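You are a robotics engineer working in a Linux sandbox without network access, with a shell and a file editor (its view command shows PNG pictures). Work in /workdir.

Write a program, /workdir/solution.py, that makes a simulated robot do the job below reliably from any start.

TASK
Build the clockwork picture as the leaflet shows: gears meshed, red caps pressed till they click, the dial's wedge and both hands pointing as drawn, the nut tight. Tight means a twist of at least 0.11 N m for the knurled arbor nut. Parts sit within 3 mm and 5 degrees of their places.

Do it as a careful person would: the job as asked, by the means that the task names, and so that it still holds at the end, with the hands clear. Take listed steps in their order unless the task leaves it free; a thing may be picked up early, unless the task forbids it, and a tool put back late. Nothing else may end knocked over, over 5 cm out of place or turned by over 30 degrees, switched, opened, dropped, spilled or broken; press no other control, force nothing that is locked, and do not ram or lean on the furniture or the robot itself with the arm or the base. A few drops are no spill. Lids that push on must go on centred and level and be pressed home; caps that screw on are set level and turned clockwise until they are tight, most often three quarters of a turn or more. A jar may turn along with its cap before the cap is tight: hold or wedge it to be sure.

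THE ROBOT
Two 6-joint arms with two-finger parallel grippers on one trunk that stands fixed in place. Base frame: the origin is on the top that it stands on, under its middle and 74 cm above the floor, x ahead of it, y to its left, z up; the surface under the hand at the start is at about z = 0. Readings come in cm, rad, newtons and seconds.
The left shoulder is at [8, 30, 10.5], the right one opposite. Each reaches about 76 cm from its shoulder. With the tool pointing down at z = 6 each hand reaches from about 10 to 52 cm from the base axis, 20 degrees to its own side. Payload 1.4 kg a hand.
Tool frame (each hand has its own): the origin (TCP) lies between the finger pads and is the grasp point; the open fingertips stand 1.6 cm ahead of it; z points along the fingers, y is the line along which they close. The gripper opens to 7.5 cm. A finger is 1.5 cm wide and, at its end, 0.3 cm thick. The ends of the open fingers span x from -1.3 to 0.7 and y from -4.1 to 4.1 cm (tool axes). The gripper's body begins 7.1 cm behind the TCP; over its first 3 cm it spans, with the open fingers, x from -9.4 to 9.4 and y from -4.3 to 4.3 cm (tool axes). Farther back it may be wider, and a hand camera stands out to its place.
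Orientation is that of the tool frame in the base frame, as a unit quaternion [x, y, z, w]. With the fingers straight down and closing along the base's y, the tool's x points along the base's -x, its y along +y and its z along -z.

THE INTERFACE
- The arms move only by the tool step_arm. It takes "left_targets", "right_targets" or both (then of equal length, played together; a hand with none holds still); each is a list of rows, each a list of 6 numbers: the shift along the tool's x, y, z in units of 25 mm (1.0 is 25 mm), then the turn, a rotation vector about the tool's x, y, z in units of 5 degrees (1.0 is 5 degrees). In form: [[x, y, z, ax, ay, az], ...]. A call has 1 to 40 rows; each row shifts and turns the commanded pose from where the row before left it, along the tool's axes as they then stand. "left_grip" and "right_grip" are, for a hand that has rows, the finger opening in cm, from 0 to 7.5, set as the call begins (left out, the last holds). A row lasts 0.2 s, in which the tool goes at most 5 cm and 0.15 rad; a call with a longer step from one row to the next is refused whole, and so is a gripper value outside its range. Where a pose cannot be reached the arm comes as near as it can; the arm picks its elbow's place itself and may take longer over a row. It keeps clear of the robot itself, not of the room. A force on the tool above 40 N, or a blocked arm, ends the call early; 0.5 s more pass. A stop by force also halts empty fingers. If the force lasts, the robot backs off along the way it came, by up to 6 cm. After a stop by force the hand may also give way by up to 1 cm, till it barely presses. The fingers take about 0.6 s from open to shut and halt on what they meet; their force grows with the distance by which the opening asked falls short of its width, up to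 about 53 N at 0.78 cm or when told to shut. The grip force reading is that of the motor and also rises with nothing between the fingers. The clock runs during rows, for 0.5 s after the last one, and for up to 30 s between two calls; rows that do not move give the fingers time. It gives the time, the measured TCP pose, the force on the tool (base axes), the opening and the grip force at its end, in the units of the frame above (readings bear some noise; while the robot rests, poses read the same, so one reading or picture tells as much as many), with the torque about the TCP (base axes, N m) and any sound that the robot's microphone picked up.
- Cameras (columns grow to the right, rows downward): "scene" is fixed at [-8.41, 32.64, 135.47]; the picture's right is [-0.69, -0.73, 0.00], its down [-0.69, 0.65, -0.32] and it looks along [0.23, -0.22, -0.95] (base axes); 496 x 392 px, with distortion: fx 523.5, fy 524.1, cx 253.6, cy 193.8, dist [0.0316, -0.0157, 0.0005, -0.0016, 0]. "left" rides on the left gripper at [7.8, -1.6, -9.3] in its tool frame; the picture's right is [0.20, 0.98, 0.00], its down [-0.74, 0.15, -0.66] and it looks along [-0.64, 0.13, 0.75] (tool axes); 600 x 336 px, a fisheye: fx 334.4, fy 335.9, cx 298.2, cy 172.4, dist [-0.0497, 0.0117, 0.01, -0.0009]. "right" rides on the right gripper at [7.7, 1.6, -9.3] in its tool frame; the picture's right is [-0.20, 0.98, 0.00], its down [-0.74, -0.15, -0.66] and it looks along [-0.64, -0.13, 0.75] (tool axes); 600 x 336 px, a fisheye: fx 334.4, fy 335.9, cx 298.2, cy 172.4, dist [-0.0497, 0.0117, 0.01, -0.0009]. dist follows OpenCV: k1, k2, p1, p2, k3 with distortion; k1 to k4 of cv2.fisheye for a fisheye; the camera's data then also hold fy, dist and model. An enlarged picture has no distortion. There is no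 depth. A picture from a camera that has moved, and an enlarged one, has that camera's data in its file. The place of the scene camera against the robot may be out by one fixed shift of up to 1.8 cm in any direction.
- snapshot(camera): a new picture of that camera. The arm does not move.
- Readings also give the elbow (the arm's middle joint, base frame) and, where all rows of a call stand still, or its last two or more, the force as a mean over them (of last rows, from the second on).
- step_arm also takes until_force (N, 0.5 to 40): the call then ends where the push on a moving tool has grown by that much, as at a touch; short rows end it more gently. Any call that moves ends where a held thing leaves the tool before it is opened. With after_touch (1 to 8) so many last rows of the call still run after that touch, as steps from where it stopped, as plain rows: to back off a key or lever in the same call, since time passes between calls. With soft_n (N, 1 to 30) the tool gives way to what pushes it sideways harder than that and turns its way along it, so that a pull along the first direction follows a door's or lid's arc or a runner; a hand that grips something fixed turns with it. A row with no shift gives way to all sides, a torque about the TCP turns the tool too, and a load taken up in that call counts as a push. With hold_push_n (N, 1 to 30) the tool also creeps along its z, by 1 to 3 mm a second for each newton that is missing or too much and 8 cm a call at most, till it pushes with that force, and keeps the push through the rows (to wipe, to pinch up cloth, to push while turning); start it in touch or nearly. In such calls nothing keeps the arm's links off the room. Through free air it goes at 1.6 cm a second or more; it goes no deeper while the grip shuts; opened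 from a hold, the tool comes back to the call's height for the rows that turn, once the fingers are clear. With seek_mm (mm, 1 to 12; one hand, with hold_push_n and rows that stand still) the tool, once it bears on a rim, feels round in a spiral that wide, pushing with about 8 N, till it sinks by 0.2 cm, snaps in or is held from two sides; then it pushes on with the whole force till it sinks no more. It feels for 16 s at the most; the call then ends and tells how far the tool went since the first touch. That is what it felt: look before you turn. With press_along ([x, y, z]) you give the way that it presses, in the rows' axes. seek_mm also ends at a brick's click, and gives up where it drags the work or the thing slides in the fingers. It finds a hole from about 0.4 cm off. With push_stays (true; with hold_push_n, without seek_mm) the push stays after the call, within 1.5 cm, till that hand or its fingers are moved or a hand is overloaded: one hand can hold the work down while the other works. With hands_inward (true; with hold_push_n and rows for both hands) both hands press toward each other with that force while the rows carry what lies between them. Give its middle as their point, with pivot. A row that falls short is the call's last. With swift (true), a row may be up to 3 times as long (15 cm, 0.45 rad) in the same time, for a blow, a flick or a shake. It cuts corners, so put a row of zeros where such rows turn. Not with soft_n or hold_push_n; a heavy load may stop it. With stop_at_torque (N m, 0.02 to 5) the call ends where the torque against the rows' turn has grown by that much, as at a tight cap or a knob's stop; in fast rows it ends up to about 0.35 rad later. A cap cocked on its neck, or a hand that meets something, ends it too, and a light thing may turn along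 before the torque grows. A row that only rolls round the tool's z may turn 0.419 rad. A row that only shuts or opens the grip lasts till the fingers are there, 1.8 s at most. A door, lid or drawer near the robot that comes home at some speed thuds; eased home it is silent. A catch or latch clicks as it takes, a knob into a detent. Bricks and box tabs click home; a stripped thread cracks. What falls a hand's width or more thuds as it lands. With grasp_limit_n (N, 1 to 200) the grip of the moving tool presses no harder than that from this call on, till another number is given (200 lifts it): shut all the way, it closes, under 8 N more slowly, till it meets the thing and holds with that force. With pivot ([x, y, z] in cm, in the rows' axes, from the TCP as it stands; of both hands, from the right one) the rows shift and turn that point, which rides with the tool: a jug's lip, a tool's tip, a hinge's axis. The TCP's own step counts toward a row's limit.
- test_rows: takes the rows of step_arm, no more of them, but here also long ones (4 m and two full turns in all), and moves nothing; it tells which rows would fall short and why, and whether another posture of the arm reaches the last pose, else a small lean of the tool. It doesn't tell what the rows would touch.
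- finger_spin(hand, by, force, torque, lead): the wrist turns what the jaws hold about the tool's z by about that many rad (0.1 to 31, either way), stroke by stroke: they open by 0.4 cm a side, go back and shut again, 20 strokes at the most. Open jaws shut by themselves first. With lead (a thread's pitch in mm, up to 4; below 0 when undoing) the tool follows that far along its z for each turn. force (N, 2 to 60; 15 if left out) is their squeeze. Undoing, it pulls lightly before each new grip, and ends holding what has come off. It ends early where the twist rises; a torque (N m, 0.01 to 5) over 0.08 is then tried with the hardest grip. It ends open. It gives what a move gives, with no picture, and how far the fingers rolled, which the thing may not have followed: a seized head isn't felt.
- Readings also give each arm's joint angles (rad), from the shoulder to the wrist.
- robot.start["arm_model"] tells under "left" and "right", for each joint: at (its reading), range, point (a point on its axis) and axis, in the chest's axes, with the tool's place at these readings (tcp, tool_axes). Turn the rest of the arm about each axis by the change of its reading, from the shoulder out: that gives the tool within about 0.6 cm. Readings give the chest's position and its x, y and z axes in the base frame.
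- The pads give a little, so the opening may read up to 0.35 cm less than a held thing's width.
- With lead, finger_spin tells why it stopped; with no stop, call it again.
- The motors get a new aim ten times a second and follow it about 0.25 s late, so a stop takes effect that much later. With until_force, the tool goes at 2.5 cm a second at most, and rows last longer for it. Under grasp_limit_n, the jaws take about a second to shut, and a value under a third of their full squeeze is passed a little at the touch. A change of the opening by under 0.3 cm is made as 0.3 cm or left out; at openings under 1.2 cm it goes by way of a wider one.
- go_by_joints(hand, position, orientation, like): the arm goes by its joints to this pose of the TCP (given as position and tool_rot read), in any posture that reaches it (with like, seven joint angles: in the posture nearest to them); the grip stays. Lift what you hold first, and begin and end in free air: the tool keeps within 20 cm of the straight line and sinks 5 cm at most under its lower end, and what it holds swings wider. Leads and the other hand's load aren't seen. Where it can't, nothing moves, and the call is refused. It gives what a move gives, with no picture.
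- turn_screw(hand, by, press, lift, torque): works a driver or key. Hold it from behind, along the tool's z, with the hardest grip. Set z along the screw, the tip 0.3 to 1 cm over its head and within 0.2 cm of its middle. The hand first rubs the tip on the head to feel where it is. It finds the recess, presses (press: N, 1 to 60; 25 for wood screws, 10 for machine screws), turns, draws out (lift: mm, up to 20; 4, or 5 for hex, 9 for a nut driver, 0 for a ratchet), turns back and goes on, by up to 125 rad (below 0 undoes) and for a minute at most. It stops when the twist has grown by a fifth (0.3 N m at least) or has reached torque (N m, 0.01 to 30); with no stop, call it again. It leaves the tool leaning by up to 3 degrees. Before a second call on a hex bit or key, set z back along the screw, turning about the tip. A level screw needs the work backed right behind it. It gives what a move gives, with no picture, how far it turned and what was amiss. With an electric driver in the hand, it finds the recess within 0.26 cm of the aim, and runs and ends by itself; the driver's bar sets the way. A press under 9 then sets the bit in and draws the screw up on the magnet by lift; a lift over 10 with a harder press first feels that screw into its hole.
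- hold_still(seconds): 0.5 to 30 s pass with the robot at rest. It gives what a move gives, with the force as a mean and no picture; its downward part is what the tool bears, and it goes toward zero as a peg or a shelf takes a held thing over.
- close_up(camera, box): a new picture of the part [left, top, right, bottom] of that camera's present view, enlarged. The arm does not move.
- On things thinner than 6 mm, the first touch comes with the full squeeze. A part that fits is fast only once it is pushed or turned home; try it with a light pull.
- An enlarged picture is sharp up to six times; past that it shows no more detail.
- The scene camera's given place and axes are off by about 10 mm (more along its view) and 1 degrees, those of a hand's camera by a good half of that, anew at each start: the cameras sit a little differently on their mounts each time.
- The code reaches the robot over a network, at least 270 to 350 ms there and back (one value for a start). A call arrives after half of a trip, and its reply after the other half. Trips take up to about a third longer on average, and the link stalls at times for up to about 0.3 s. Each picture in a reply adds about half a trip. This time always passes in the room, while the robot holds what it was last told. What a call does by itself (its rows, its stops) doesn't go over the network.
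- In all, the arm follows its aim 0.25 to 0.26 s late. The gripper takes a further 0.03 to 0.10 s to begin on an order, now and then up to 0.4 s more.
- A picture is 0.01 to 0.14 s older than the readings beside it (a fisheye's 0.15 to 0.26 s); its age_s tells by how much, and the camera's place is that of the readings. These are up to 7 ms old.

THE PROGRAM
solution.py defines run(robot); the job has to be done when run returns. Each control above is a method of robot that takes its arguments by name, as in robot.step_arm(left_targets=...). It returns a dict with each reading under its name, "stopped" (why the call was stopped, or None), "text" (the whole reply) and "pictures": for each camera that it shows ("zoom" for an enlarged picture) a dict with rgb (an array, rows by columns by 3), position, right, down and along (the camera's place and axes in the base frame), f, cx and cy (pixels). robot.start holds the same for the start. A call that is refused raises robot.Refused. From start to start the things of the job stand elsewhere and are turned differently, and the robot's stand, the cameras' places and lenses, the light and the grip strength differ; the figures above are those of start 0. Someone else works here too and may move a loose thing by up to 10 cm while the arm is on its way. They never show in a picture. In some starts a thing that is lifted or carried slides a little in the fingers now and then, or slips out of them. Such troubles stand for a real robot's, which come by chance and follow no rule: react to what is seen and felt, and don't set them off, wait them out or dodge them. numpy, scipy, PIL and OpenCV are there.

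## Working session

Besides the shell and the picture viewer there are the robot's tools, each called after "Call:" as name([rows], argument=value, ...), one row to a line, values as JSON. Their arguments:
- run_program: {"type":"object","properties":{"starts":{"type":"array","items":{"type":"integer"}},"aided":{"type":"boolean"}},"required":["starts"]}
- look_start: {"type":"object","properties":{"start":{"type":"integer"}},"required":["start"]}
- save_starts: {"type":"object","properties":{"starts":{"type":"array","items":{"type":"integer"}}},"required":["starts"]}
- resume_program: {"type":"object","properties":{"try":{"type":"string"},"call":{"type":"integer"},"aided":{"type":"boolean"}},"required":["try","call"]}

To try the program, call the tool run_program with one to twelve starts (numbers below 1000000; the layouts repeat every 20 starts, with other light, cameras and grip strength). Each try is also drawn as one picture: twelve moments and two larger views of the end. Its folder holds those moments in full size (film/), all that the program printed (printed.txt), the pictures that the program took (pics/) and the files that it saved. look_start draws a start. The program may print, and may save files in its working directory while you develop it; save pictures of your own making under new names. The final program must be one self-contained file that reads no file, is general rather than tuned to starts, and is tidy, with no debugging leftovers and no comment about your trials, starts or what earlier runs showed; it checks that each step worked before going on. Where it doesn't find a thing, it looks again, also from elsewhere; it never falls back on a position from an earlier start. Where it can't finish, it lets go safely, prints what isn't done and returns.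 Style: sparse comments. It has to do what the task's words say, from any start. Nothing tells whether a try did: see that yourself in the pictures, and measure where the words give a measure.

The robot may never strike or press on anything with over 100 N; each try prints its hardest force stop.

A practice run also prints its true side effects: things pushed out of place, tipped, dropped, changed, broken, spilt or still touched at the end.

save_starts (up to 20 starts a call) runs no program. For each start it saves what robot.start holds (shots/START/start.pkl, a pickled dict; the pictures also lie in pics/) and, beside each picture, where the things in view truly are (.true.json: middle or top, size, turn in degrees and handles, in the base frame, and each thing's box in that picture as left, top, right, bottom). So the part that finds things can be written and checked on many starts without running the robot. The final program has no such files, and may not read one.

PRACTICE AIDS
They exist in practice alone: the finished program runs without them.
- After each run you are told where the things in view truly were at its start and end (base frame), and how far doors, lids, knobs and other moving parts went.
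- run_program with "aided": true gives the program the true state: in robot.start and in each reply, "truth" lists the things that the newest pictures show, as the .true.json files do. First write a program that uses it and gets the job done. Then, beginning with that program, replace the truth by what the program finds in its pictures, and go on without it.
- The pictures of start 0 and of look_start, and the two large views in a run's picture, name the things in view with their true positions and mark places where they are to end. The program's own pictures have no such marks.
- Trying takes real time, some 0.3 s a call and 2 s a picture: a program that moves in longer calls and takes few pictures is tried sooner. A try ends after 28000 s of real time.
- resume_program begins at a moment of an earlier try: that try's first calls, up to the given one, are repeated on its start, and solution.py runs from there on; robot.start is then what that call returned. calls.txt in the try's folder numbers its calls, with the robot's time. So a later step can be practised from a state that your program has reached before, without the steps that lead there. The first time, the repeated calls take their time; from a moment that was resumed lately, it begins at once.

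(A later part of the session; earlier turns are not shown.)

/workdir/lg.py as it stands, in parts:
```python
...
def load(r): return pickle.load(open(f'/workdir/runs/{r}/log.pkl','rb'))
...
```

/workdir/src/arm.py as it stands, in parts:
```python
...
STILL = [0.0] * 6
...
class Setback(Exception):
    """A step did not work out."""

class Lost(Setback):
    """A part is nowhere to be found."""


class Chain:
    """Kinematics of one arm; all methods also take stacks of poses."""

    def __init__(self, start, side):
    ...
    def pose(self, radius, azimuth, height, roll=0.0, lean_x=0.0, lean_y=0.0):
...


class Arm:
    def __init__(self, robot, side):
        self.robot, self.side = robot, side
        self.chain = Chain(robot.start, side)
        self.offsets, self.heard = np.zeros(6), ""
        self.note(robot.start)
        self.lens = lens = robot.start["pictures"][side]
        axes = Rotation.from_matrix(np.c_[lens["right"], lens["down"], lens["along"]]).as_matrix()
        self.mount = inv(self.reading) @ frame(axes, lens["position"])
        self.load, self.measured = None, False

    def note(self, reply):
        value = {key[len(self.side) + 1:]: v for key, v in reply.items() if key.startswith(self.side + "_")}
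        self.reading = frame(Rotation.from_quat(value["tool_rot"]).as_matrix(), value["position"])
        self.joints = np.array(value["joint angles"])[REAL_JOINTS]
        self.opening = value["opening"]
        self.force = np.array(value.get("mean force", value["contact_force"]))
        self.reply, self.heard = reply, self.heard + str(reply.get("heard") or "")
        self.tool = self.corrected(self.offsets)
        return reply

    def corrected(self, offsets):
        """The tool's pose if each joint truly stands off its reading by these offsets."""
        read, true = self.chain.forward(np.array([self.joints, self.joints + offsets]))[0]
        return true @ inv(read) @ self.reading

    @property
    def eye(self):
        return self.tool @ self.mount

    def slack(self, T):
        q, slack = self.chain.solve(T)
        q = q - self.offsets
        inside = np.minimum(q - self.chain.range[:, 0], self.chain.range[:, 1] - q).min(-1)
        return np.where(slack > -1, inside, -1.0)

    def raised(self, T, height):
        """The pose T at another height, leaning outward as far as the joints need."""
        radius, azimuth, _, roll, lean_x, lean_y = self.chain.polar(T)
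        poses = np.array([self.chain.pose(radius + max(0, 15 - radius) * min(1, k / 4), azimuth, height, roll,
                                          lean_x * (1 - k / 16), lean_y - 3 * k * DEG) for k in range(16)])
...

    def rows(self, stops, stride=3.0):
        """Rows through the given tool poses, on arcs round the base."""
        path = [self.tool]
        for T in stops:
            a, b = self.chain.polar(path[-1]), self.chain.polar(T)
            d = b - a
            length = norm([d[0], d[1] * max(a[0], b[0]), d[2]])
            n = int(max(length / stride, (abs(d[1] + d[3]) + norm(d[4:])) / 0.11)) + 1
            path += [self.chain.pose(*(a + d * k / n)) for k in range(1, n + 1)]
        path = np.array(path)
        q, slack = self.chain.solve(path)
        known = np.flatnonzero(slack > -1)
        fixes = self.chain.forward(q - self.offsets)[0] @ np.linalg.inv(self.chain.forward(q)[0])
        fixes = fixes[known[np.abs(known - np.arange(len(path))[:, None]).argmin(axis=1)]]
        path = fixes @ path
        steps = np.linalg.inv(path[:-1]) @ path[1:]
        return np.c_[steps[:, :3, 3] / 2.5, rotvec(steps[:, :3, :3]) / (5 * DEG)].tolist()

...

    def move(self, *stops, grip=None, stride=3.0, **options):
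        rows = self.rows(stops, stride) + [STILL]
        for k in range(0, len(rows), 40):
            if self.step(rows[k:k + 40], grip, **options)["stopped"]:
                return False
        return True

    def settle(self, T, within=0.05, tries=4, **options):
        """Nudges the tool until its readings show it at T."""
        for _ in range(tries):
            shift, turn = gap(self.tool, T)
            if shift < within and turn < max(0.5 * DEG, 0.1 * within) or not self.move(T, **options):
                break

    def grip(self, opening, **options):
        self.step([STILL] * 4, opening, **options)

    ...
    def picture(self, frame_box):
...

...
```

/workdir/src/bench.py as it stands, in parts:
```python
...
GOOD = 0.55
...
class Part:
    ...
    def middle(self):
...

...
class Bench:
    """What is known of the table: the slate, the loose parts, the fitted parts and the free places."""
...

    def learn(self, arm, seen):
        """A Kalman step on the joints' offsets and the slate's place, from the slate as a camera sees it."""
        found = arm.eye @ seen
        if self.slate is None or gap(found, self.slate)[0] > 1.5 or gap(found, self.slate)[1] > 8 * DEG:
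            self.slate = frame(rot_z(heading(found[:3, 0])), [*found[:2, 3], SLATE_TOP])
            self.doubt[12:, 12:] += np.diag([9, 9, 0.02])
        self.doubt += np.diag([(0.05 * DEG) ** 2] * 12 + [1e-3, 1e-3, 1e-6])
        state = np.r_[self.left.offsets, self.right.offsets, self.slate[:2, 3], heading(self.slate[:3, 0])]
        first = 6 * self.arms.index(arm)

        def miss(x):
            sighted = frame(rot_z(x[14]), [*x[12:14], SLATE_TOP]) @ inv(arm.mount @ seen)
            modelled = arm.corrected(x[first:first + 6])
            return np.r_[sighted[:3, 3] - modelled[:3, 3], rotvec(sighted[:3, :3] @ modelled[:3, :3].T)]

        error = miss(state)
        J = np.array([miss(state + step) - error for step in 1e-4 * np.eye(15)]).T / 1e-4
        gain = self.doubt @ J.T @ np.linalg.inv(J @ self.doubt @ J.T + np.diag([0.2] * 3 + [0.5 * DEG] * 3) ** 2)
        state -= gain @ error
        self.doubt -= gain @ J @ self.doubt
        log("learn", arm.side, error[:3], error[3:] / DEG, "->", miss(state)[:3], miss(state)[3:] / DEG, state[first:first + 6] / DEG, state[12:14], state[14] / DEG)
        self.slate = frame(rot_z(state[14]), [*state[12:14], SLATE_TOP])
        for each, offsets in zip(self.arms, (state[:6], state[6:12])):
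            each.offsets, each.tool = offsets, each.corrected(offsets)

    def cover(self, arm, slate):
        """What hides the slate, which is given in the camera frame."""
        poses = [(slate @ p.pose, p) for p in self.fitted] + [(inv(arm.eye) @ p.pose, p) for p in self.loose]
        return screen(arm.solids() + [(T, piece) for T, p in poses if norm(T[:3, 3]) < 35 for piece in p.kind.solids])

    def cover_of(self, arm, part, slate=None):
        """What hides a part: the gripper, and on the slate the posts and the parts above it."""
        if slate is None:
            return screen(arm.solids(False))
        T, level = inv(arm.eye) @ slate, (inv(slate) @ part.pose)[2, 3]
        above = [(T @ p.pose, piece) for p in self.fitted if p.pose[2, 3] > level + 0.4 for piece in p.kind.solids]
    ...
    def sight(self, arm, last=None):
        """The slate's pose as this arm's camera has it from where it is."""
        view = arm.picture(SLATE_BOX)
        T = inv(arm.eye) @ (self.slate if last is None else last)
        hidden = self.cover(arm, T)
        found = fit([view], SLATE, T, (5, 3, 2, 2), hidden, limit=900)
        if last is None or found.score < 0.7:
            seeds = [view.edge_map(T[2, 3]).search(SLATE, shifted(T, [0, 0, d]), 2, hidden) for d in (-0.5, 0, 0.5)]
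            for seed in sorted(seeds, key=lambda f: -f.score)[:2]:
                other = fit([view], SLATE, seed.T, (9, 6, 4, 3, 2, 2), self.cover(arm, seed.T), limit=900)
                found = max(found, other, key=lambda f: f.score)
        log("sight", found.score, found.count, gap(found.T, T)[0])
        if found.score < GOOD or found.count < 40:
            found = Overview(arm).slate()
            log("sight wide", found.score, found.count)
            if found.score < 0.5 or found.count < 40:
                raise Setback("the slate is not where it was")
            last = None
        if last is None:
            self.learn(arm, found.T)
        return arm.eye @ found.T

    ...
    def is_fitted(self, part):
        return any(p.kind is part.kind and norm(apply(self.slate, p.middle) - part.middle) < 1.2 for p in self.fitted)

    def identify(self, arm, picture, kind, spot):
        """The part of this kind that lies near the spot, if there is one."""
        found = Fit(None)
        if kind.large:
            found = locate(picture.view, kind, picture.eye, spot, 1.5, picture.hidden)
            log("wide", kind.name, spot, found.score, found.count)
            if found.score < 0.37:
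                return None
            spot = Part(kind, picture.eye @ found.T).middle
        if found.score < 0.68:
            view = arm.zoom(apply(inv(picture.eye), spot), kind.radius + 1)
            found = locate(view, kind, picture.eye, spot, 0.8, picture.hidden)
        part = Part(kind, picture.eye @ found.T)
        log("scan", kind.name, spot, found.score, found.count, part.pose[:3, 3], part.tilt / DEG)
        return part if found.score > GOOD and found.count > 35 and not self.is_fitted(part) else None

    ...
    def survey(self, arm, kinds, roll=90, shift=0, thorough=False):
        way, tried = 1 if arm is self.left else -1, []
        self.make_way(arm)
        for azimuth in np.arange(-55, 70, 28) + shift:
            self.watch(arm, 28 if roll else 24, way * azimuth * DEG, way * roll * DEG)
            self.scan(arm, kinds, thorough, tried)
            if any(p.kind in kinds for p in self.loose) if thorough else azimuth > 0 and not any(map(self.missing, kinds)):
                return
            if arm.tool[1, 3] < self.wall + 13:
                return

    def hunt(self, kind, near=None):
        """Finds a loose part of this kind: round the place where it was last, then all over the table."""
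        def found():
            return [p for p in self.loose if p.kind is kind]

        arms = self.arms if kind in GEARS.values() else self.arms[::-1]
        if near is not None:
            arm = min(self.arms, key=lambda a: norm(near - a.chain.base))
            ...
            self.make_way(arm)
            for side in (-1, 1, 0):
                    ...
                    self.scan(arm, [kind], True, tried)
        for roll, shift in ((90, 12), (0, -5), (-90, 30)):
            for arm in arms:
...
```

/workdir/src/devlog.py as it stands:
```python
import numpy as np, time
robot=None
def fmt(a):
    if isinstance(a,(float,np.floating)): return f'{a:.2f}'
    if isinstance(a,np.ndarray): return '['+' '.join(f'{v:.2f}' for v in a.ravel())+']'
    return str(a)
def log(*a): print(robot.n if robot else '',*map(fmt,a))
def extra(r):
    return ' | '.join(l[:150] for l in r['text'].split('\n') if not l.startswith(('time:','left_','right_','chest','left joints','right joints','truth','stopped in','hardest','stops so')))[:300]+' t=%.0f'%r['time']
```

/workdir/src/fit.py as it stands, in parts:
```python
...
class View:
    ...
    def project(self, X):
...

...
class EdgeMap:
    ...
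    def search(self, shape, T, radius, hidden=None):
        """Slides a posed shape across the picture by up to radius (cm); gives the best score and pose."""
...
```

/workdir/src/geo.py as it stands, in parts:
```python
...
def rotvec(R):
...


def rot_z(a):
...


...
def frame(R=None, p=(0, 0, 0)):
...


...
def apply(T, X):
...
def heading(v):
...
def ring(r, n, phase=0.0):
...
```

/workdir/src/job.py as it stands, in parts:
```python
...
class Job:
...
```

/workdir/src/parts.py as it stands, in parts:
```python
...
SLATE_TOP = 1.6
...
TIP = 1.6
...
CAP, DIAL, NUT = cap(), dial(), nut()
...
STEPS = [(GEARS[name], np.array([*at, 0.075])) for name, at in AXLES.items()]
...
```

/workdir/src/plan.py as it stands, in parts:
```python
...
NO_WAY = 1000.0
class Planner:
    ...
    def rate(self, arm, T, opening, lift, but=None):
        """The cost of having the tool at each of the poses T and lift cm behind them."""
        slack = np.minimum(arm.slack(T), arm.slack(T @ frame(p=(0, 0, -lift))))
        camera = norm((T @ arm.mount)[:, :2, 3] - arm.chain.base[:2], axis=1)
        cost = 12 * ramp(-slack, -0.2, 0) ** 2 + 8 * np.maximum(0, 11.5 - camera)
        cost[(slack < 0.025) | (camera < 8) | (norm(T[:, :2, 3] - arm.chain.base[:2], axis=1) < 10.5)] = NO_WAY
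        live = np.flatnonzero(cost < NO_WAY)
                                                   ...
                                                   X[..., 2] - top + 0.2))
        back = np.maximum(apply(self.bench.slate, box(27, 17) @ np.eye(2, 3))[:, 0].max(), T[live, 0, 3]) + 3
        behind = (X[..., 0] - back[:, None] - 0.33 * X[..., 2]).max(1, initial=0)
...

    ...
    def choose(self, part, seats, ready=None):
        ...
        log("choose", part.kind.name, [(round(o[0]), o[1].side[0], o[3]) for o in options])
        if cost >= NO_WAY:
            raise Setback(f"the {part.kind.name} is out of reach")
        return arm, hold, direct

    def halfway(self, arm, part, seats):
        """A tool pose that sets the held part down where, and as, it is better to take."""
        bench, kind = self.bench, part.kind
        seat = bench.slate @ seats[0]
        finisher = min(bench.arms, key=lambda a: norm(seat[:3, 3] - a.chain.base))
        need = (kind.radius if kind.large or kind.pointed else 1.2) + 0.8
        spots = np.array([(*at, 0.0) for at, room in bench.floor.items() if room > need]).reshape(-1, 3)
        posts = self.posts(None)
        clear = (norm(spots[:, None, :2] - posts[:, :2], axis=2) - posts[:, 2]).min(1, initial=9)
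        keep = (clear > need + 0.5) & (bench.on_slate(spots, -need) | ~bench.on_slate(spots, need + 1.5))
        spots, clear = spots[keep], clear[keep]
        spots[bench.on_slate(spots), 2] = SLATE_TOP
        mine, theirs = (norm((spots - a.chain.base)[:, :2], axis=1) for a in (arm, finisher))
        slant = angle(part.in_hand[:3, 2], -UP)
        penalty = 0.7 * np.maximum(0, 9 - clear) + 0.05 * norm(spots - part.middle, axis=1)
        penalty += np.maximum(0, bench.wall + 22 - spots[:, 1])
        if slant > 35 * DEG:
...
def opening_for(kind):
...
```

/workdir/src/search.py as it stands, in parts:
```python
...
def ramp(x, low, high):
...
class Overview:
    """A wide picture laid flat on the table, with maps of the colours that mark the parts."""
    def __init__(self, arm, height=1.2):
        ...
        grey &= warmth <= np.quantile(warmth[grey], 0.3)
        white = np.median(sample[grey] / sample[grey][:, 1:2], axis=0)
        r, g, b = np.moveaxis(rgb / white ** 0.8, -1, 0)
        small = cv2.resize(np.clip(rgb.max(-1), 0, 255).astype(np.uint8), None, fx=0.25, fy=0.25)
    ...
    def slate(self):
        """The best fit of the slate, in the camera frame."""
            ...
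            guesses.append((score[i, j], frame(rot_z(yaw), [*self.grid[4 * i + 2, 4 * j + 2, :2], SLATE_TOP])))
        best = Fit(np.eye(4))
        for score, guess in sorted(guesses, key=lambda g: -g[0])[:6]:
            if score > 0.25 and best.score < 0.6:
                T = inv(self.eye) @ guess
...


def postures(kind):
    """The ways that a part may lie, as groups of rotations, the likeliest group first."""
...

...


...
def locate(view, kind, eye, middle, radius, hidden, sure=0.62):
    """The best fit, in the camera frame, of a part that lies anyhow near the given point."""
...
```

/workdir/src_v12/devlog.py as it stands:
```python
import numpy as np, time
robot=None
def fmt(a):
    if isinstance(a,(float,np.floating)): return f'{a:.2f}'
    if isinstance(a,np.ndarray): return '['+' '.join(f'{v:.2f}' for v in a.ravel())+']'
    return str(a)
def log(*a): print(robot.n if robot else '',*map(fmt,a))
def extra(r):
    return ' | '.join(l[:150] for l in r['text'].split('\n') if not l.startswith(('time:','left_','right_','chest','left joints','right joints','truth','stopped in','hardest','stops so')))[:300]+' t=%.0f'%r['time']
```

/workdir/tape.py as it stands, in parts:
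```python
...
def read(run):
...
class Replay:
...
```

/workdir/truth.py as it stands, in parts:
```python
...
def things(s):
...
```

```bash
cd /workdir && cat truth.py; python - <<'E'
import json,glob,numpy as np
for s in range(20):
    T={}
    for f in glob.glob(f'shots/{s}/pics/*.true.json')+glob.glob(f'shots/{s}/*.true.json'):
        j=json.load(open(f))
        for t in (j if isinstance(j,list) else j.get('things',j.get('truth'))): T[t['name']]=t
    if s==0: 
        for t in T.values(): print(t)
    lf=[t for n,t in T.items() if 'leaflet' in n]
    sl=[t for n,t in T.items() if 'slate' in n]
    print(s,[{k:v for k,v in t.items() if k not in('box','name')} for t in lf+sl])
E
```

```text
import json,pickle
def things(s):
    T={}
    for c in ['scene','left','right']:
        for t in json.load(open(f'/workdir/shots/{s}/pics/000_{c}.true.json'))['things']:
            k=(t['name'],tuple(t['centre']))
            if k not in T: T[k]=t
    return list(T.values())
{'name': 'painted slate with axles', 'centre': [29.1, 0.2, 2.6], 'size': [27.0, 17.0, 5.2], 'yaw': -87.0, 'tilt': 0, 'foot_top_z': [0.0, 5.2], 'box': [-56, -183, 164, 41]}
{'name': 'brass gear wheel', 'centre': [40.3, 30.7, 1.2], 'size': [7.1, 7.1, 1.6], 'yaw': 85.0, 'tilt': 7, 'foot_top_z': [0.0, 2.5], 'box': [265, 3, 373, 96]}
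{'name': 'silver gear wheel', 'centre': [17.0, 32.1, 0.8], 'size': [4.1, 4.1, 1.6], 'yaw': 179.0, 'tilt': 0, 'foot_top_z': [0.0, 1.6]}
{'name': 'copper gear wheel', 'centre': [40.1, 40.7, 1.2], 'size': [5.9, 5.8, 1.6], 'yaw': -28.0, 'tilt': 9, 'foot_top_z': [-0.2, 2.6], 'box': [405, 45, 485, 120]}
{'name': 'black gear wheel', 'centre': [24.3, 24.3, 1.4], 'size': [3.5, 3.4, 1.6], 'yaw': -26.0, 'tilt': 0, 'foot_top_z': [0.6, 2.2], 'box': [239, -199, 306, -164]}
{'name': 'blue gear wheel', 'centre': [24.3, 37.0, 1.4], 'size': [5.0, 5.0, 1.6], 'yaw': -90.0, 'tilt': 0, 'foot_top_z': [0.6, 2.2], 'box': [418, -179, 540, -69]}
{'name': 'clock dial', 'centre': [30.1, -18.4, 1.1], 'size': [5.8, 5.8, 0.9], 'yaw': 172.0, 'tilt': 0, 'foot_top_z': [0.6, 1.5]}
{'name': 'black hour hand', 'centre': [28.3, -41.8, 1.1], 'size': [1.8, 3.2, 0.9], 'yaw': 130.0, 'tilt': 0, 'foot_top_z': [0.6, 1.5]}
{'name': 'blue minute hand', 'centre': [38.7, -38.8, 1.4], 'size': [1.8, 3.6, 0.9], 'yaw': 103.0, 'tilt': 33, 'foot_top_z': [-0.1, 2.8]}
{'name': 'red axle cap', 'centre': [36.9, -26.7, 1.3], 'size': [1.6, 1.6, 1.4], 'yaw': 95.0, 'tilt': 0, 'foot_top_z': [0.6, 2.0]}
{'name': 'knurled arbor nut', 'centre': [39.9, -18.7, 0.7], 'size': [2.5, 2.5, 1.2], 'yaw': -147.0, 'tilt': 11, 'foot_top_z': [-0.2, 1.7]}
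{'name': 'gear wheel board', 'centre': [29.5, 29.5, 0.3], 'size': [25.0, 19.0, 0.6], 'yaw': -90.0, 'tilt': 0, 'foot_top_z': [0.0, 0.6], 'box': [70, -181, 631, 108]}
{'name': 'clock parts board', 'centre': [29.5, -29.5, 0.3], 'size': [25.0, 19.0, 0.6], 'yaw': -90.0, 'tilt': 0, 'foot_top_z': [0.0, 0.6]}
0 [{'centre': [29.1, 0.2, 2.6], 'size': [27.0, 17.0, 5.2], 'yaw': -87.0, 'tilt': 0, 'foot_top_z': [0.0, 5.2]}]
1 [{'centre': [26.1, 14.4, 2.6], 'size': [27.0, 17.0, 5.2], 'yaw': 170.0, 'tilt': 0, 'foot_top_z': [0.0, 5.2]}]
2 [{'centre': [31.5, -0.6, 2.6], 'size': [27.0, 17.0, 5.2], 'yaw': 169.0, 'tilt': 0, 'foot_top_z': [0.0, 5.2]}]
3 [{'centre': [49.7, 16.3, 13.3], 'size': [42.0, 19.3, 26.5], 'yaw': -87.0, 'tilt': 0, 'foot_top_z': [0.0, 26.5]}, {'centre': [24.2, 14.4, 2.6], 'size': [27.0, 17.0, 5.2], 'yaw': -88.0, 'tilt': 0, 'foot_top_z': [0.0, 5.2]}]
4 [{'centre': [29.6, 10.4, 2.6], 'size': [27.0, 17.0, 5.2], 'yaw': -97.0, 'tilt': 0, 'foot_top_z': [0.0, 5.2]}]
5 [{'centre': [26.6, 0.8, 2.6], 'size': [27.0, 17.0, 5.2], 'yaw': -173.0, 'tilt': 0, 'foot_top_z': [0.0, 5.2]}]
6 [{'centre': [48.6, -7.1, 13.3], 'size': [42.0, 19.3, 26.5], 'yaw': -91.0, 'tilt': 0, 'foot_top_z': [0.0, 26.5]}, {'centre': [21.5, 5.0, 2.6], 'size': [27.0, 17.0, 5.2], 'yaw': 2.0, 'tilt': 0, 'foot_top_z': [0.0, 5.2]}]
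7 [{'centre': [34.8, 16.2, 2.6], 'size': [27.0, 17.0, 5.2], 'yaw': -90.0, 'tilt': 0, 'foot_top_z': [0.0, 5.2]}]
8 [{'centre': [34.5, 5.0, 2.6], 'size': [27.0, 17.0, 5.2], 'yaw': -90.0, 'tilt': 0, 'foot_top_z': [0.0, 5.2]}]
9 [{'centre': [31.5, 6.5, 2.6], 'size': [27.0, 17.0, 5.2], 'yaw': -175.0, 'tilt': 0, 'foot_top_z': [0.0, 5.2]}]
10 [{'centre': [31.4, 12.8, 2.6], 'size': [27.0, 17.0, 5.2], 'yaw': 6.0, 'tilt': 0, 'foot_top_z': [0.0, 5.2]}]
11 [{'centre': [34.5, 5.0, 2.6], 'size': [27.0, 17.0, 5.2], 'yaw': -90.0, 'tilt': 0, 'foot_top_z': [0.0, 5.2]}]
12 [{'centre': [34.2, 6.2, 2.6], 'size': [27.0, 17.0, 5.2], 'yaw': -93.0, 'tilt': 0, 'foot_top_z': [0.0, 5.2]}]
13 [{'centre': [32.2, 1.7, 2.6], 'size': [27.0, 17.0, 5.2], 'yaw': -17.0, 'tilt': 0, 'foot_top_z': [0.0, 5.2]}]
14 [{'centre': [35.0, 16.3, 2.6], 'size': [27.0, 17.0, 5.2], 'yaw': -92.0, 'tilt': 0, 'foot_top_z': [0.0, 5.2]}]
15 [{'centre': [35.3, 6.7, 2.6], 'size': [27.0, 17.0, 5.2], 'yaw': -89.0, 'tilt': 0, 'foot_top_z': [0.0, 5.2]}]
16 [{'centre': [29.5, 0.0, 2.6], 'size': [27.0, 17.0, 5.2], 'yaw': -90.0, 'tilt': 0, 'foot_top_z': [0.0, 5.2]}]
17 [{'centre': [31.3, 9.5, 2.6], 'size': [27.0, 17.0, 5.2], 'yaw': -87.0, 'tilt': 0, 'foot_top_z': [0.0, 5.2]}]
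18 [{'centre': [30.8, 10.4, 2.6], 'size': [27.0, 17.0, 5.2], 'yaw': -92.0, 'tilt': 0, 'foot_top_z': [0.0, 5.2]}]
19 [{'centre': [26.1, 4.7, 2.6], 'size': [27.0, 17.0, 5.2], 'yaw': 3.0, 'tilt': 0, 'foot_top_z': [0.0, 5.2]}]
```

View /workdir/runs/013_start5002/film.png

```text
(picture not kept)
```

```bash
cd /workdir && rm -rf src_v13 && cp -r src src_v13 && cat > o_tint.py <<'E'
import sys,io; sys.path[:0]=['/workdir','/workdir/src_v13']
from tape import *
import devlog, search, bench, job, arm as A
from job import *
run=sys.argv[1]
robot=Replay(run); devlog.robot=robot
for m in (search,bench,job,A,sys.modules['plan']): m.log=lambda *a:None
white={}
oi=Overview.__init__
def init(self,arm,height=1.2):
    oi(self,arm,height)
    rgb=self.view.sample(self.view.project(apply(inv(self.eye),self.grid)))+4
    sample = rgb[self.seen][::11]
    warmth = np.log(sample[:, 0] / sample[:, 2])
    grey = (warmth > -0.1) & (sample[:, 1] > 0.6 * np.median(sample[:, 1]))
    grey &= warmth <= np.quantile(warmth[grey], 0.3)
    white.setdefault(arm.side,[]).append(np.median(sample[grey] / sample[grey][:, 1:2], axis=0)**0.8)
Overview.__init__=init
last={}
oz=Arm.zoom
def zoom(self,P,r):
    v=oz(self,P,r); last['v']=v; last['arm']=self; return v
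Arm.zoom=zoom
def report(tag,part):
    if part is None or part.kind.large: return
    arm,view,kind=last['arm'],last['v'],part.kind
    rim=apply(inv(arm.eye),part.middle)+ring(0.38*kind.width,24)@np.eye(2,3)
    rgb=view.sample(view.project(rim))+4
    r,g,b=np.median(rgb/np.median(white[arm.side],0),0)
    print(run[-4:],robot.n,tag,kind.name[:4],np.round(part.middle,1),'red %.2f yel %.2f blue %.2f %.2f lev %.2f'%((r-g)/(r+g),(g-b)/(g+b),(b-r)/(b+r),(b-g)/(b+g),np.median(rgb.max(-1))/np.median(view.fine.max(-1)+4)))
oid=Bench.identify
def identify(self,*a):
    p=oid(self,*a); report('scan',p); return p
Bench.identify=identify
ol=Job.look_at
def look(self,arm,part,afresh):
    n=robot.n; p=ol(self,arm,part,afresh)
    if robot.n==n+1: report('look',p)
    return p
Job.look_at=look
try: Job(robot).run()
except Done as e: print(e)
E
ls runs | grep 013_ | sed -n '2,5p;7,9p;11,12p' | xargs -P2 -I{} sh -c 'python o_tint.py {} > /tmp/tint_{}.txt 2>&1'; cat /tmp/tint_013* > /tmp/tint.txt; wc -l /tmp/tint.txt; python - <<'E'
import re,numpy as np
R={}
for l in open('/tmp/tint.txt'):
    m=re.match(r'(\d+) (\d+) (\w+) (\w+) \[(.*?)\] red (\S+) yel (\S+) blue (\S+) (\S+) lev (\S+)',l)
    if m: R.setdefault(m[4],[]).append((l.strip(),[float(x) for x in m.groups()[5:]]))
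    else: print(l.strip())
for k,v in R.items():
    a=np.array([x[1] for x in v]); print(k,len(a)); print(np.round(np.quantile(a,[0,.05,.5,.95,1],axis=0),2))
    key={'cap':lambda x:x[0],'nut':lambda x:x[1],'minu':lambda x:x[2],'hour':lambda x:-x[4]}[k]
    for l,x in sorted(v,key=lambda e:key(e[1]))[:14 if k=='cap' else 4]: print('   ',l)
E
```

```text
272 /tmp/tint.txt
cap 180
[[ 0.    0.01 -0.59 -0.2   0.51]
 [ 0.36  0.04 -0.56 -0.12  0.65]
 [ 0.47  0.08 -0.53 -0.08  0.88]
 [ 0.49  0.12 -0.41 -0.04  1.18]
 [ 0.5   0.2  -0.01 -0.01  1.42]]
    5001 347 scan cap [47.9  2.   1. ] red -0.00 yel 0.01 blue -0.01 -0.01 lev 1.18
    5007 311 scan cap [52.4 24.1  1. ] red 0.00 yel 0.01 blue -0.01 -0.01 lev 1.05
    5007 314 scan cap [54.1 18.5 -0.4] red 0.01 yel 0.01 blue -0.02 -0.01 lev 1.06
    5007 346 scan cap [54.3 13.2 -0.5] red 0.01 yel 0.01 blue -0.02 -0.01 lev 1.42
    5007 370 scan cap [55.5 12.9  0.1] red 0.01 yel 0.01 blue -0.02 -0.01 lev 1.27
    5010 302 scan cap [51.9  2.  -1.2] red 0.02 yel 0.01 blue -0.03 -0.01 lev 0.98
    5010 303 scan cap [51.3 -3.4 -0. ] red 0.02 yel 0.01 blue -0.03 -0.01 lev 1.33
    5007 318 look cap [55.3 18.8  0.9] red 0.03 yel 0.05 blue -0.08 -0.05 lev 0.84
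    5010 243 look cap [ 47.7 -19.3   0.5] red 0.35 yel 0.07 blue -0.41 -0.07 lev 0.90
    5004 284 look cap [ 18.4 -35.1   0.5] red 0.36 yel 0.06 blue -0.42 -0.06 lev 0.74
    5004 288 look cap [ 18.4 -35.1   0.8] red 0.37 yel 0.04 blue -0.40 -0.04 lev 1.13
    5006 273 look cap [ 13.6 -20.4   0.7] red 0.37 yel 0.04 blue -0.41 -0.04 lev 0.94
    5011 316 look cap [ 27.1 -10.7   0.4] red 0.38 yel 0.06 blue -0.43 -0.06 lev 0.77
    5010 167 look cap [ 24.3 -16.    0.5] red 0.39 yel 0.08 blue -0.45 -0.08 lev 0.84
hour 23
[[ 0.   -0.01 -0.21 -0.11  0.17]
 [ 0.02 -0.01 -0.19 -0.1   0.23]
 [ 0.05  0.04 -0.09 -0.04  0.3 ]
 [ 0.09  0.1  -0.01  0.01  0.43]
 [ 0.11  0.11 -0.01  0.01  1.25]]
    5011 361 scan hour [49.5 -8.7  2.5] red 0.00 yel 0.00 blue -0.01 -0.00 lev 1.25
    5001 421 scan hour [19.1  0.4  0.7] red 0.06 yel 0.03 blue -0.09 -0.03 lev 0.43
    5007 36 scan hour [23.7 -9.8  0.5] red 0.03 yel 0.01 blue -0.04 -0.01 lev 0.43
    5001 423 look hour [18.9  0.3  0.7] red 0.06 yel 0.04 blue -0.11 -0.04 lev 0.39
minu 47
[[-0.17 -0.3   0.3   0.17  0.34]
 [-0.17 -0.29  0.32  0.22  0.53]
 [-0.14 -0.25  0.37  0.25  0.71]
 [-0.1  -0.22  0.43  0.29  0.92]
 [-0.09 -0.17  0.45  0.3   1.03]]
    5008 380 look minu [ 34.9 -29.4   0.8] red -0.09 yel -0.22 blue 0.30 0.22 lev 0.73
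    5002 369 look minu [ 25.6 -39.2   0.9] red -0.11 yel -0.21 blue 0.31 0.21 lev 0.49
    5003 326 look minu [ 29.2 -18.3   0.5] red -0.16 yel -0.17 blue 0.32 0.17 lev 0.34
    5002 34 scan minu [ 26.  -39.4   0.7] red -0.09 yel -0.25 blue 0.33 0.25 lev 0.67
nut 22
[[ 0.01  0.01 -0.63 -0.52  0.72]
 [ 0.11  0.38 -0.61 -0.51  0.73]
 [ 0.15  0.45 -0.56 -0.45  1.  ]
 [ 0.18  0.51 -0.5  -0.38  1.13]
 [ 0.18  0.52 -0.02 -0.01  1.13]]
    5006 441 scan nut [37.8 -5.   1.9] red 0.01 yel 0.01 blue -0.02 -0.01 lev 1.01
    5002 43 scan nut [ 35.2 -48.7   1.1] red 0.16 yel 0.38 blue -0.51 -0.38 lev 1.00
    5002 391 look nut [ 34.9 -48.6   0.9] red 0.13 yel 0.40 blue -0.50 -0.40 lev 0.95
    5002 389 look nut [ 34.9 -48.7   0.9] red 0.13 yel 0.42 blue -0.52 -0.42 lev 0.93
```

```bash
cd /workdir && python - <<'E'
import re
def sub(path, old, new, count=1):
    s=open(path).read()
    assert s.count(old)>=1, (path, old)
    assert count!=1 or s.count(old)==1, (path, old, s.count(old))
    open(path,'w').write(s.replace(old,new))

# arm
sub('src/arm.py','''class Lost(Setback):
    """A part is nowhere to be found."""
''','''class Lost(Setback):
    """A part is nowhere to be found."""


class Astray(Setback):
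    """The slate is not where it was."""
''')
sub('src/arm.py','self.load, self.measured = None, False','self.load, self.measured, self.white = None, False, np.ones(3)')
sub('src/arm.py','''        self.reply, self.heard =''','''        self.twist = value["torque"][2]
        self.reply, self.heard =''')
sub('src/arm.py','def rows(self, stops, stride=3.0):','def rows(self, stops, stride, swing):')
sub('src/arm.py','norm(d[4:])) / 0.11)) + 1','norm(d[4:])) / swing)) + 1')
sub('src/arm.py','''    def move(self, *stops, grip=None, stride=3.0, **options):
        rows = self.rows(stops, stride) + [STILL]''','''    def move(self, *stops, grip=None, stride=3.0, swing=0.11, **options):
        rows = self.rows(stops, stride, swing) + [STILL]''')
s=open('src/arm.py').read()
a=s.index('    def settle('); b=s.index('    def grip(')
open('src/arm.py','w').write(s[:a]+s[b:])

# search
sub('src/search.py','''        white = np.median(sample[grey] / sample[grey][:, 1:2], axis=0)
        r, g, b = np.moveaxis(rgb / white ** 0.8, -1, 0)''','''        arm.white = np.median(sample[grey] / sample[grey][:, 1:2], axis=0) ** 0.8
        r, g, b = np.moveaxis(rgb / arm.white, -1, 0)''')
sub('src/search.py','''        best = Fit(np.eye(4))
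        for score, guess in sorted(guesses, key=lambda g: -g[0])[:6]:
            if score > 0.25 and best.score < 0.6:''','''        best = Fit(np.eye(4))
        for score, guess in sorted(guesses, key=lambda g: -g[0])[:8]:
            if score > 0.08 and best.score < 0.6:''')
sub('src/search.py','''def postures(kind):''','''def has_colour(arm, view, kind, T):
    """Whether a small part, fitted at the pose T of the camera frame, shows the colour of its kind."""
    if kind.large:
        return True
    rim = apply(T, [0, 0, kind.height / 2]) + ring(0.38 * kind.width, 24) @ np.eye(2, 3)
    r, g, b = np.median(view.sample(view.project(rim)) + 4, axis=0) / arm.white
    dark = max(r, g, b) < 0.75 * np.quantile(((view.fine[::4, ::4] + 4) / arm.white).max(-1), 0.9)
    return {"red": r > 1.55 * g, "yellow": g > 1.5 * b, "blue": b > 1.25 * r,
            "dark": dark and max(r, g, b) < 1.9 * min(r, g, b)}[kind.colour]


def postures(kind):''')

# bench
s=open('src/bench.py').read()
a=s.index('    def learn('); b=s.index('    def cover(')
s=s[:a]+'''    def learn(self, arm, seen):
        """Takes in the slate as a camera sees it; a sighting far from all before means that it was moved."""
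        self.doubt += np.diag([(0.05 * DEG) ** 2] * 12 + [1e-3, 1e-3, 1e-6])
        if self.slate is None or not self.update(arm, seen, 60):
            found = arm.eye @ seen
            self.slate = frame(rot_z(heading(found[:3, 0])), [*found[:2, 3], SLATE_TOP])
            self.doubt[12:, 12:] += np.diag([25, 25, 0.1])
            self.update(arm, seen, np.inf)

    def update(self, arm, seen, limit):
        """A Kalman step on the joints' offsets and the slate's place, unless the surprise is over the limit."""
        state = np.r_[self.left.offsets, self.right.offsets, self.slate[:2, 3], heading(self.slate[:3, 0])]
        first = 6 * self.arms.index(arm)

        def miss(x):
            sighted = frame(rot_z(x[14]), [*x[12:14], SLATE_TOP]) @ inv(arm.mount @ seen)
            modelled = arm.corrected(x[first:first + 6])
            return np.r_[sighted[:3, 3] - modelled[:3, 3], rotvec(sighted[:3, :3] @ modelled[:3, :3].T)]

        error = miss(state)
        J = np.array([miss(state + step) - error for step in 1e-4 * np.eye(15)]).T / 1e-4
        weight = np.linalg.inv(J @ self.doubt @ J.T + np.diag([0.2] * 3 + [0.5 * DEG] * 3) ** 2)
        log("surprise", error @ weight @ error)
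        if error @ weight @ error > limit:
            return False
        gain = self.doubt @ J.T @ weight
        state -= gain @ error
        self.doubt -= gain @ J @ self.doubt
        log("learn", arm.side, error[:3], error[3:] / DEG, "->", miss(state)[:3], miss(state)[3:] / DEG, state[first:first + 6] / DEG, state[12:14], state[14] / DEG)
        self.slate = frame(rot_z(state[14]), [*state[12:14], SLATE_TOP])
        for each, offsets in zip(self.arms, (state[:6], state[6:12])):
            each.offsets, each.tool = offsets, each.corrected(offsets)
        return True

'''+s[b:]
open('src/bench.py','w').write(s)
sub('src/bench.py','raise Setback("the slate is not where it was")','raise Astray("the slate is not where it was")')
sub('src/bench.py','''        return any(p.kind is part.kind and norm(apply(self.slate, p.middle) - part.middle) < 1.2 for p in self.fitted)''',
'''        gaps = [apply(self.slate, p.middle) - part.middle for p in self.fitted if p.kind is part.kind]
        return any(norm(d) < 1.2 or norm(d) < 2 and abs(d[2]) < 0.6 for d in gaps)''')
sub('src/bench.py','''        found = Fit(None)
        if kind.large:
            found = locate(picture.view, kind,''','''        found, view = Fit(None), picture.view
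        if kind.large:
            found = locate(view, kind,''')
sub('src/bench.py','''        return part if found.score > GOOD and found.count > 35 and not self.is_fitted(part) else None''',
'''        sure = found.score > (0.68 if part.middle[0] > self.back + 4 else GOOD) and found.count > 35
        return part if sure and has_colour(arm, view, kind, found.T) and not self.is_fitted(part) else None''')
sub('src/bench.py','''    @property
    def wall(self):''','''    @property
    def back(self):
        """The x of the slate's farthest corner, behind which the leaflet stands."""
        return apply(self.slate, box(27, 17) @ np.eye(2, 3))[:, 0].max()

    @property
    def wall(self):''')
sub('src/bench.py','np.arange(-55, 70, 28) + shift','np.arange(-55, 70, 17) + shift')
sub('src/bench.py','((90, 12), (0, -5), (-90, 30))','((90, 8), (0, -5), (-90, 30))')

# plan
sub('src/plan.py','''        back = np.maximum(apply(self.bench.slate, box(27, 17) @ np.eye(2, 3))[:, 0].max(), T[live, 0, 3]) + 3''','''        back = np.maximum(self.bench.back, T[live, 0, 3]) + 3''')
sub('src/plan.py','''        camera = norm((T @ arm.mount)[:, :2, 3] - arm.chain.base[:2], axis=1)
        cost = 12 * ramp(-slack, -0.2, 0) ** 2 + 8 * np.maximum(0, 11.5 - camera)
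        cost[(slack < 0.025) | (camera < 8) | (norm(T[:, :2, 3] - arm.chain.base[:2], axis=1) < 10.5)] = NO_WAY''',
'''        base = arm.chain.base[:2]
        camera, out = norm((T @ arm.mount)[:, :2, 3] - base, axis=1), T[:, :2, 3] - base
        reach = norm(out, axis=1)
        trunk = norm(base + out * np.clip(-(out @ base) / reach ** 2, 0, 1)[:, None], axis=1)
        cost = 12 * ramp(-slack, -0.2, 0) ** 2 + 8 * np.maximum(0, 11.5 - camera)
        cost += 10 * np.maximum(0, 13.5 - trunk) + 0.3 * np.maximum(0, reach - 35)
        cost[(slack < 0.025) | (camera < 8) | (reach < 10.5)] = NO_WAY''')
sub('src/plan.py','''        if cost >= NO_WAY:
            raise Setback(f"the {part.kind.name} is out of reach")
        return arm, hold, direct
''','''        if cost >= NO_WAY:
            self.bench.loose.remove(part)
            raise Setback(f"the {part.kind.name} is out of reach")
        return arm, hold, direct

    def stroke(self, nut):
        """The arm that can roll farthest round the nut, and the headings at which that roll begins and ends."""
        options, rolls = [], np.arange(120, -121, -5) * DEG
        for arm in self.bench.arms:
            yaws = heading(nut.middle - arm.chain.base) + rolls
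            T = np.array([frame(rot_z(yaw) @ DOWN, nut.pose[:3, 3] + UP * (NUT.tip + TIP)) for yaw in yaws])
            cost = self.rate(arm, T, opening_for(NUT), 0.5, nut)
            for i, j in itertools.combinations(range(len(rolls)), 2):
                options.append(((cost[i:j + 1].max() + 10) / (j - i), arm, yaws[i], yaws[j]))
        cost, arm, first, last = min(options, key=lambda o: o[0])
        log("stroke", cost, arm.side, first / DEG, last / DEG)
        if cost > 15:
            raise Setback("no hand can roll round the nut")
        return arm, first, last
''')
E
cat > o_stroke.py <<'E'
import sys,pickle; sys.path[:0]=['/workdir','/workdir/src']
from job import *
from truth import things
class R: pass
for s in range(20):
    r=R(); r.start=pickle.load(open(f'shots/{s}/start.pkl','rb'))
    j=Job(r); t=[t for t in things(s) if 'slate' in t['name']][0]
    j.bench.slate=frame(rot_z(t['yaw']*DEG),[*t['centre'][:2],1.6])
    j.bench.fitted=[Part(k,frame(None,p)) for k,p in STEPS[:-1]]
    nut=Part(NUT,j.bench.slate@frame(None,STEPS[-1][1]))
    arm,a,b=j.planner.stroke(nut)
    print(s,nut.middle.round(1),round(norm(nut.middle-arm.chain.base)),round((a-b)/DEG))
E
python o_stroke.py | paste - -
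```

```text
 stroke 0.22 right 152.32 -77.68	0 [33.9 -8.8  4.9] 35 230
 stroke 0.22 left 59.44 -180.56	1 [16.3 11.8  4.9] 22 240
 stroke 0.22 right 174.83 -55.17	2 [21.7 -3.1  4.9] 32 230
 stroke 0.22 left 67.83 -162.17	3 [28.8  5.4  4.9] 34 230
 stroke 0.26 left 62.45 -157.55	4 [32.7  0.7  4.9] 40 220
 stroke 0.59 right 119.71 34.71	5 [18.  -4.6  4.9] 29 85
 stroke 0.22 left 75.30 -154.70	6 [30.5  9.6  4.9] 32 230
 stroke 0.26 left 80.20 -149.80	7 [39.1  7.   4.9] 41 230
 stroke 0.29 right 153.21 -76.79	8 [38.8 -4.2  4.9] 42 230
 stroke 0.22 left 55.28 -174.72	9 [22.7  1.4  4.9] 33 230
 stroke 0.23 left 95.69 -134.31	10 [40.1 18.   4.9] 36 230
 stroke 0.29 right 153.22 -76.78	11 [38.8 -4.2  4.9] 42 230
 stroke 0.29 right 154.94 -75.06	12 [38.  -3.2  4.9] 42 230
 stroke 1.58 left -91.55 -156.55	13 [42.3  3.1  4.9] 45 65
 stroke 0.26 left 75.07 -144.93	14 [39.   7.   4.9] 41 220
 stroke 0.45 right 159.27 -80.73	15 [39.8 -2.4  4.9] 44 240
 stroke 0.22 right 151.82 -78.18	16 [33.8 -9.2  4.9] 35 230
 stroke 0.31 left 70.57 -159.43	17 [36.1  0.5  4.9] 42 230
 stroke 0.27 left 69.82 -160.18	18 [34.8  1.1  4.9] 41 230
 stroke 0.23 left 79.77 -150.23	19 [35.1  9.5  4.9] 36 230
```

```bash
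cd /workdir && cat > o_stroke2.py <<'E'
import sys,pickle; sys.path[:0]=['/workdir','/workdir/src']
from job import *
from truth import things
np.set_printoptions(linewidth=250,suppress=True)
class R: pass
for s in (5,13,15,1):
    r=R(); r.start=pickle.load(open(f'shots/{s}/start.pkl','rb'))
    j=Job(r); t=[t for t in things(s) if 'slate' in t['name']][0]
    j.bench.slate=frame(rot_z(t['yaw']*DEG),[*t['centre'][:2],1.6])
    j.bench.fitted=[Part(k,frame(None,p)) for k,p in STEPS[:-1]]
    nut=Part(NUT,j.bench.slate@frame(None,STEPS[-1][1]))
    for arm in j.bench.arms:
        rolls=np.arange(120,-121,-10)*DEG
        yaws = heading(nut.middle - arm.chain.base) + rolls
        T = np.array([frame(rot_z(yaw) @ DOWN, nut.pose[:3, 3] + UP * (NUT.tip + TIP)) for yaw in yaws])
        print(s,arm.side,j.planner.rate(arm,T,3.6,0.5,nut).round(0)); print('     ',arm.slack(T).round(2))
E
python o_stroke2.py
```

```text
5 left [ 5.  0.  3. 27. 34. 23.  8.  6. 28. 34. 21.  0.  0.  0.  0.  0.  0.  0.  0.  0.  3. 27. 34. 23. 13.]
      [0.08 0.26 0.4  0.39 0.38 0.37 0.35 0.34 0.33 0.32 0.32 0.31 0.31 0.31 0.32 0.32 0.33 0.34 0.35 0.37 0.38 0.39 0.4  0.26 0.08]
5 right [33. 12.  9. 17. 32. 30. 10.  0.  0.  0.  0.  0.  0.  0.  0.  0. 15. 32. 31. 12.  9. 17. 32. 30. 12.]
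      [0.11 0.29 0.47 0.47 0.47 0.46 0.46 0.45 0.45 0.45 0.45 0.44 0.44 0.44 0.45 0.45 0.45 0.45 0.46 0.46 0.47 0.47 0.47 0.29 0.11]
13 left [   9.    3.    3.    3.    4.    6.    9. 1000. 1000. 1000. 1000. 1000. 1000. 1000. 1000. 1000. 1000. 1000.    9.    6.    4.    3.    3.    3.    9.]
      [ 0.05  0.23  0.21  0.18  0.15  0.12  0.08  0.05  0.01 -0.03 -0.06 -0.09 -0.11 -0.09 -0.06 -0.03  0.01  0.05  0.09  0.12  0.15  0.18  0.21  0.23  0.05]
13 right [  11.   12. 1000. 1000. 1000. 1000. 1000. 1000. 1000. 1000. 1000. 1000. 1000. 1000. 1000. 1000. 1000. 1000. 1000. 1000. 1000. 1000. 1000.   12.   11.]
      [ 0.05  0.07  0.01 -0.07 -1.   -1.   -1.   -1.   -1.   -1.   -1.   -1.   -1.   -1.   -1.   -1.   -1.   -1.   -1.   -1.   -1.   -0.07  0.01  0.07  0.05]
15 left [  10.    4.    5.    7.   11. 1000. 1000. 1000. 1000. 1000. 1000. 1000. 1000. 1000. 1000. 1000. 1000. 1000. 1000. 1000.   11.    7.    5.    4.   10.]
      [ 0.05  0.18  0.15  0.11  0.07  0.02 -0.05 -0.19 -1.   -1.   -1.   -1.   -1.   -1.   -1.   -1.   -1.   -0.19 -0.05  0.02  0.07  0.11  0.15  0.18  0.05]
15 right [ 9.  3.  3.  3.  3.  3.  4.  5.  7.  8. 10. 11. 12. 11. 10.  8.  7.  5.  4.  3.  3.  3.  3.  3.  9.]
      [0.06 0.24 0.26 0.24 0.21 0.18 0.16 0.13 0.11 0.09 0.07 0.06 0.05 0.06 0.07 0.09 0.11 0.13 0.16 0.18 0.21 0.24 0.26 0.24 0.06]
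1 left [0. 0. 0. 0. 0. 0. 0. 0. 0. 0. 0. 0. 0. 0. 0. 0. 0. 0. 0. 0. 0. 0. 0. 0. 0.]
      [0.17 0.35 0.45 0.45 0.46 0.46 0.47 0.47 0.47 0.47 0.47 0.47 0.47 0.47 0.47 0.47 0.47 0.47 0.47 0.46 0.46 0.45 0.45 0.35 0.17]
1 right [13.  7.  7.  7.  7.  7.  8.  8.  9. 11. 12. 12. 13. 13. 12. 11. 10.  9.  8.  7.  7.  7.  7.  7. 13.]
      [0.06 0.24 0.28 0.25 0.23 0.21 0.18 0.16 0.14 0.12 0.1  0.09 0.09 0.09 0.1  0.12 0.14 0.16 0.18 0.21 0.23 0.25 0.28 0.24 0.06]
```

```bash
cd /workdir && python - <<'E'
import cv2,numpy as np
a=cv2.imread('shots/5/pics/000_scene.png'); a=cv2.resize(a,None,fx=2,fy=2,interpolation=cv2.INTER_CUBIC)
f=cv2.imread('runs/013_start5002/film/'+sorted(__import__('os').listdir('runs/013_start5002/film'))[-3]); print(f.shape)
f=cv2.resize(f,(int(f.shape[1]*784/f.shape[0]),784))
cv2.imwrite('v/a.png',np.hstack([a,f]))
E
grep -l -E "leant|robot's body" runs/*/log.txt; grep -h -E "leant|robot's body" runs/*/log.txt | cut -c1-260 | head -8
```

```text
(400, 640, 3)
runs/008_start31/log.txt
runs/010_start1/log.txt
runs/010_start3/log.txt
runs/012_start1009/log.txt
runs/013_start5006/log.txt
TEST 0 0 2.5 ['stopped', 'text', 'left hand would fall short', 'truth', 'pictures'] left hand would fall short: row 21, 22, 23, 24, 25, 26, 27, 28 (row 21: the arm would meet the robot's body; short by 1.0 cm and 0.0 rad; no clear posture reaches the last pose
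TEST 0 0 8 ['stopped', 'text', 'left hand would fall short', 'truth', 'pictures'] left hand would fall short: row 24, 25, 26, 27, 28 (row 24: the arm would meet the robot's body; short by 0.6 cm and 0.0 rad; no clear posture reaches the last pose from here; it
TEST 0 15 2.5 ['stopped', 'text', 'left hand would fall short', 'truth', 'pictures'] left hand would fall short: row 17, 18, 19, 20, 21, 22, 23, 24, 25, 26, 27, 28 (row 17: the arm would meet the robot's body; short by 0.6 cm and 0.0 rad; no clear posture reac
TEST 0 15 8 ['stopped', 'text', 'left hand would fall short', 'truth', 'pictures'] left hand would fall short: row 20, 21, 22, 23, 24, 25, 26, 27, 28 (row 20: the arm would meet the robot's body; short by 0.8 cm and 0.0 rad; no clear posture reaches the last p
TEST 0 35 2.5 ['stopped', 'text', 'left hand would fall short', 'truth', 'pictures'] left hand would fall short: row 16, 17, 18, 19, 20, 21, 22, 23, 24, 25, 26, 27, 28 (row 16: the arm would meet the robot's body; short by 0.7 cm and 0.0 rad; no clear posture 
TEST 0 35 8 ['stopped', 'text', 'left hand would fall short', 'truth', 'pictures'] left hand would fall short: row 15, 16, 17, 18, 19, 20, 21, 22, 23, 24, 25, 26, 27, 28 (row 15: the arm would meet the robot's body; short by 0.5 cm and 0.0 rad; no clear postur
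TEST 45 0 2.5 ['stopped', 'text', 'left hand would fall short', 'truth', 'pictures'] left hand would fall short: row 27, 28 (row 27: the arm would meet the robot's body; short by 0.7 cm and 0.0 rad; no clear posture reaches the last pose from here; it does wit
TEST 45 0 8 ['stopped', 'text', 'left hand would fall short', 'truth', 'pictures'] left hand would fall short: row 28 (row 28: the arm would meet the robot's body; short by 1.3 cm and 0.0 rad; no clear posture reaches the last pose from here; it does with the 
```

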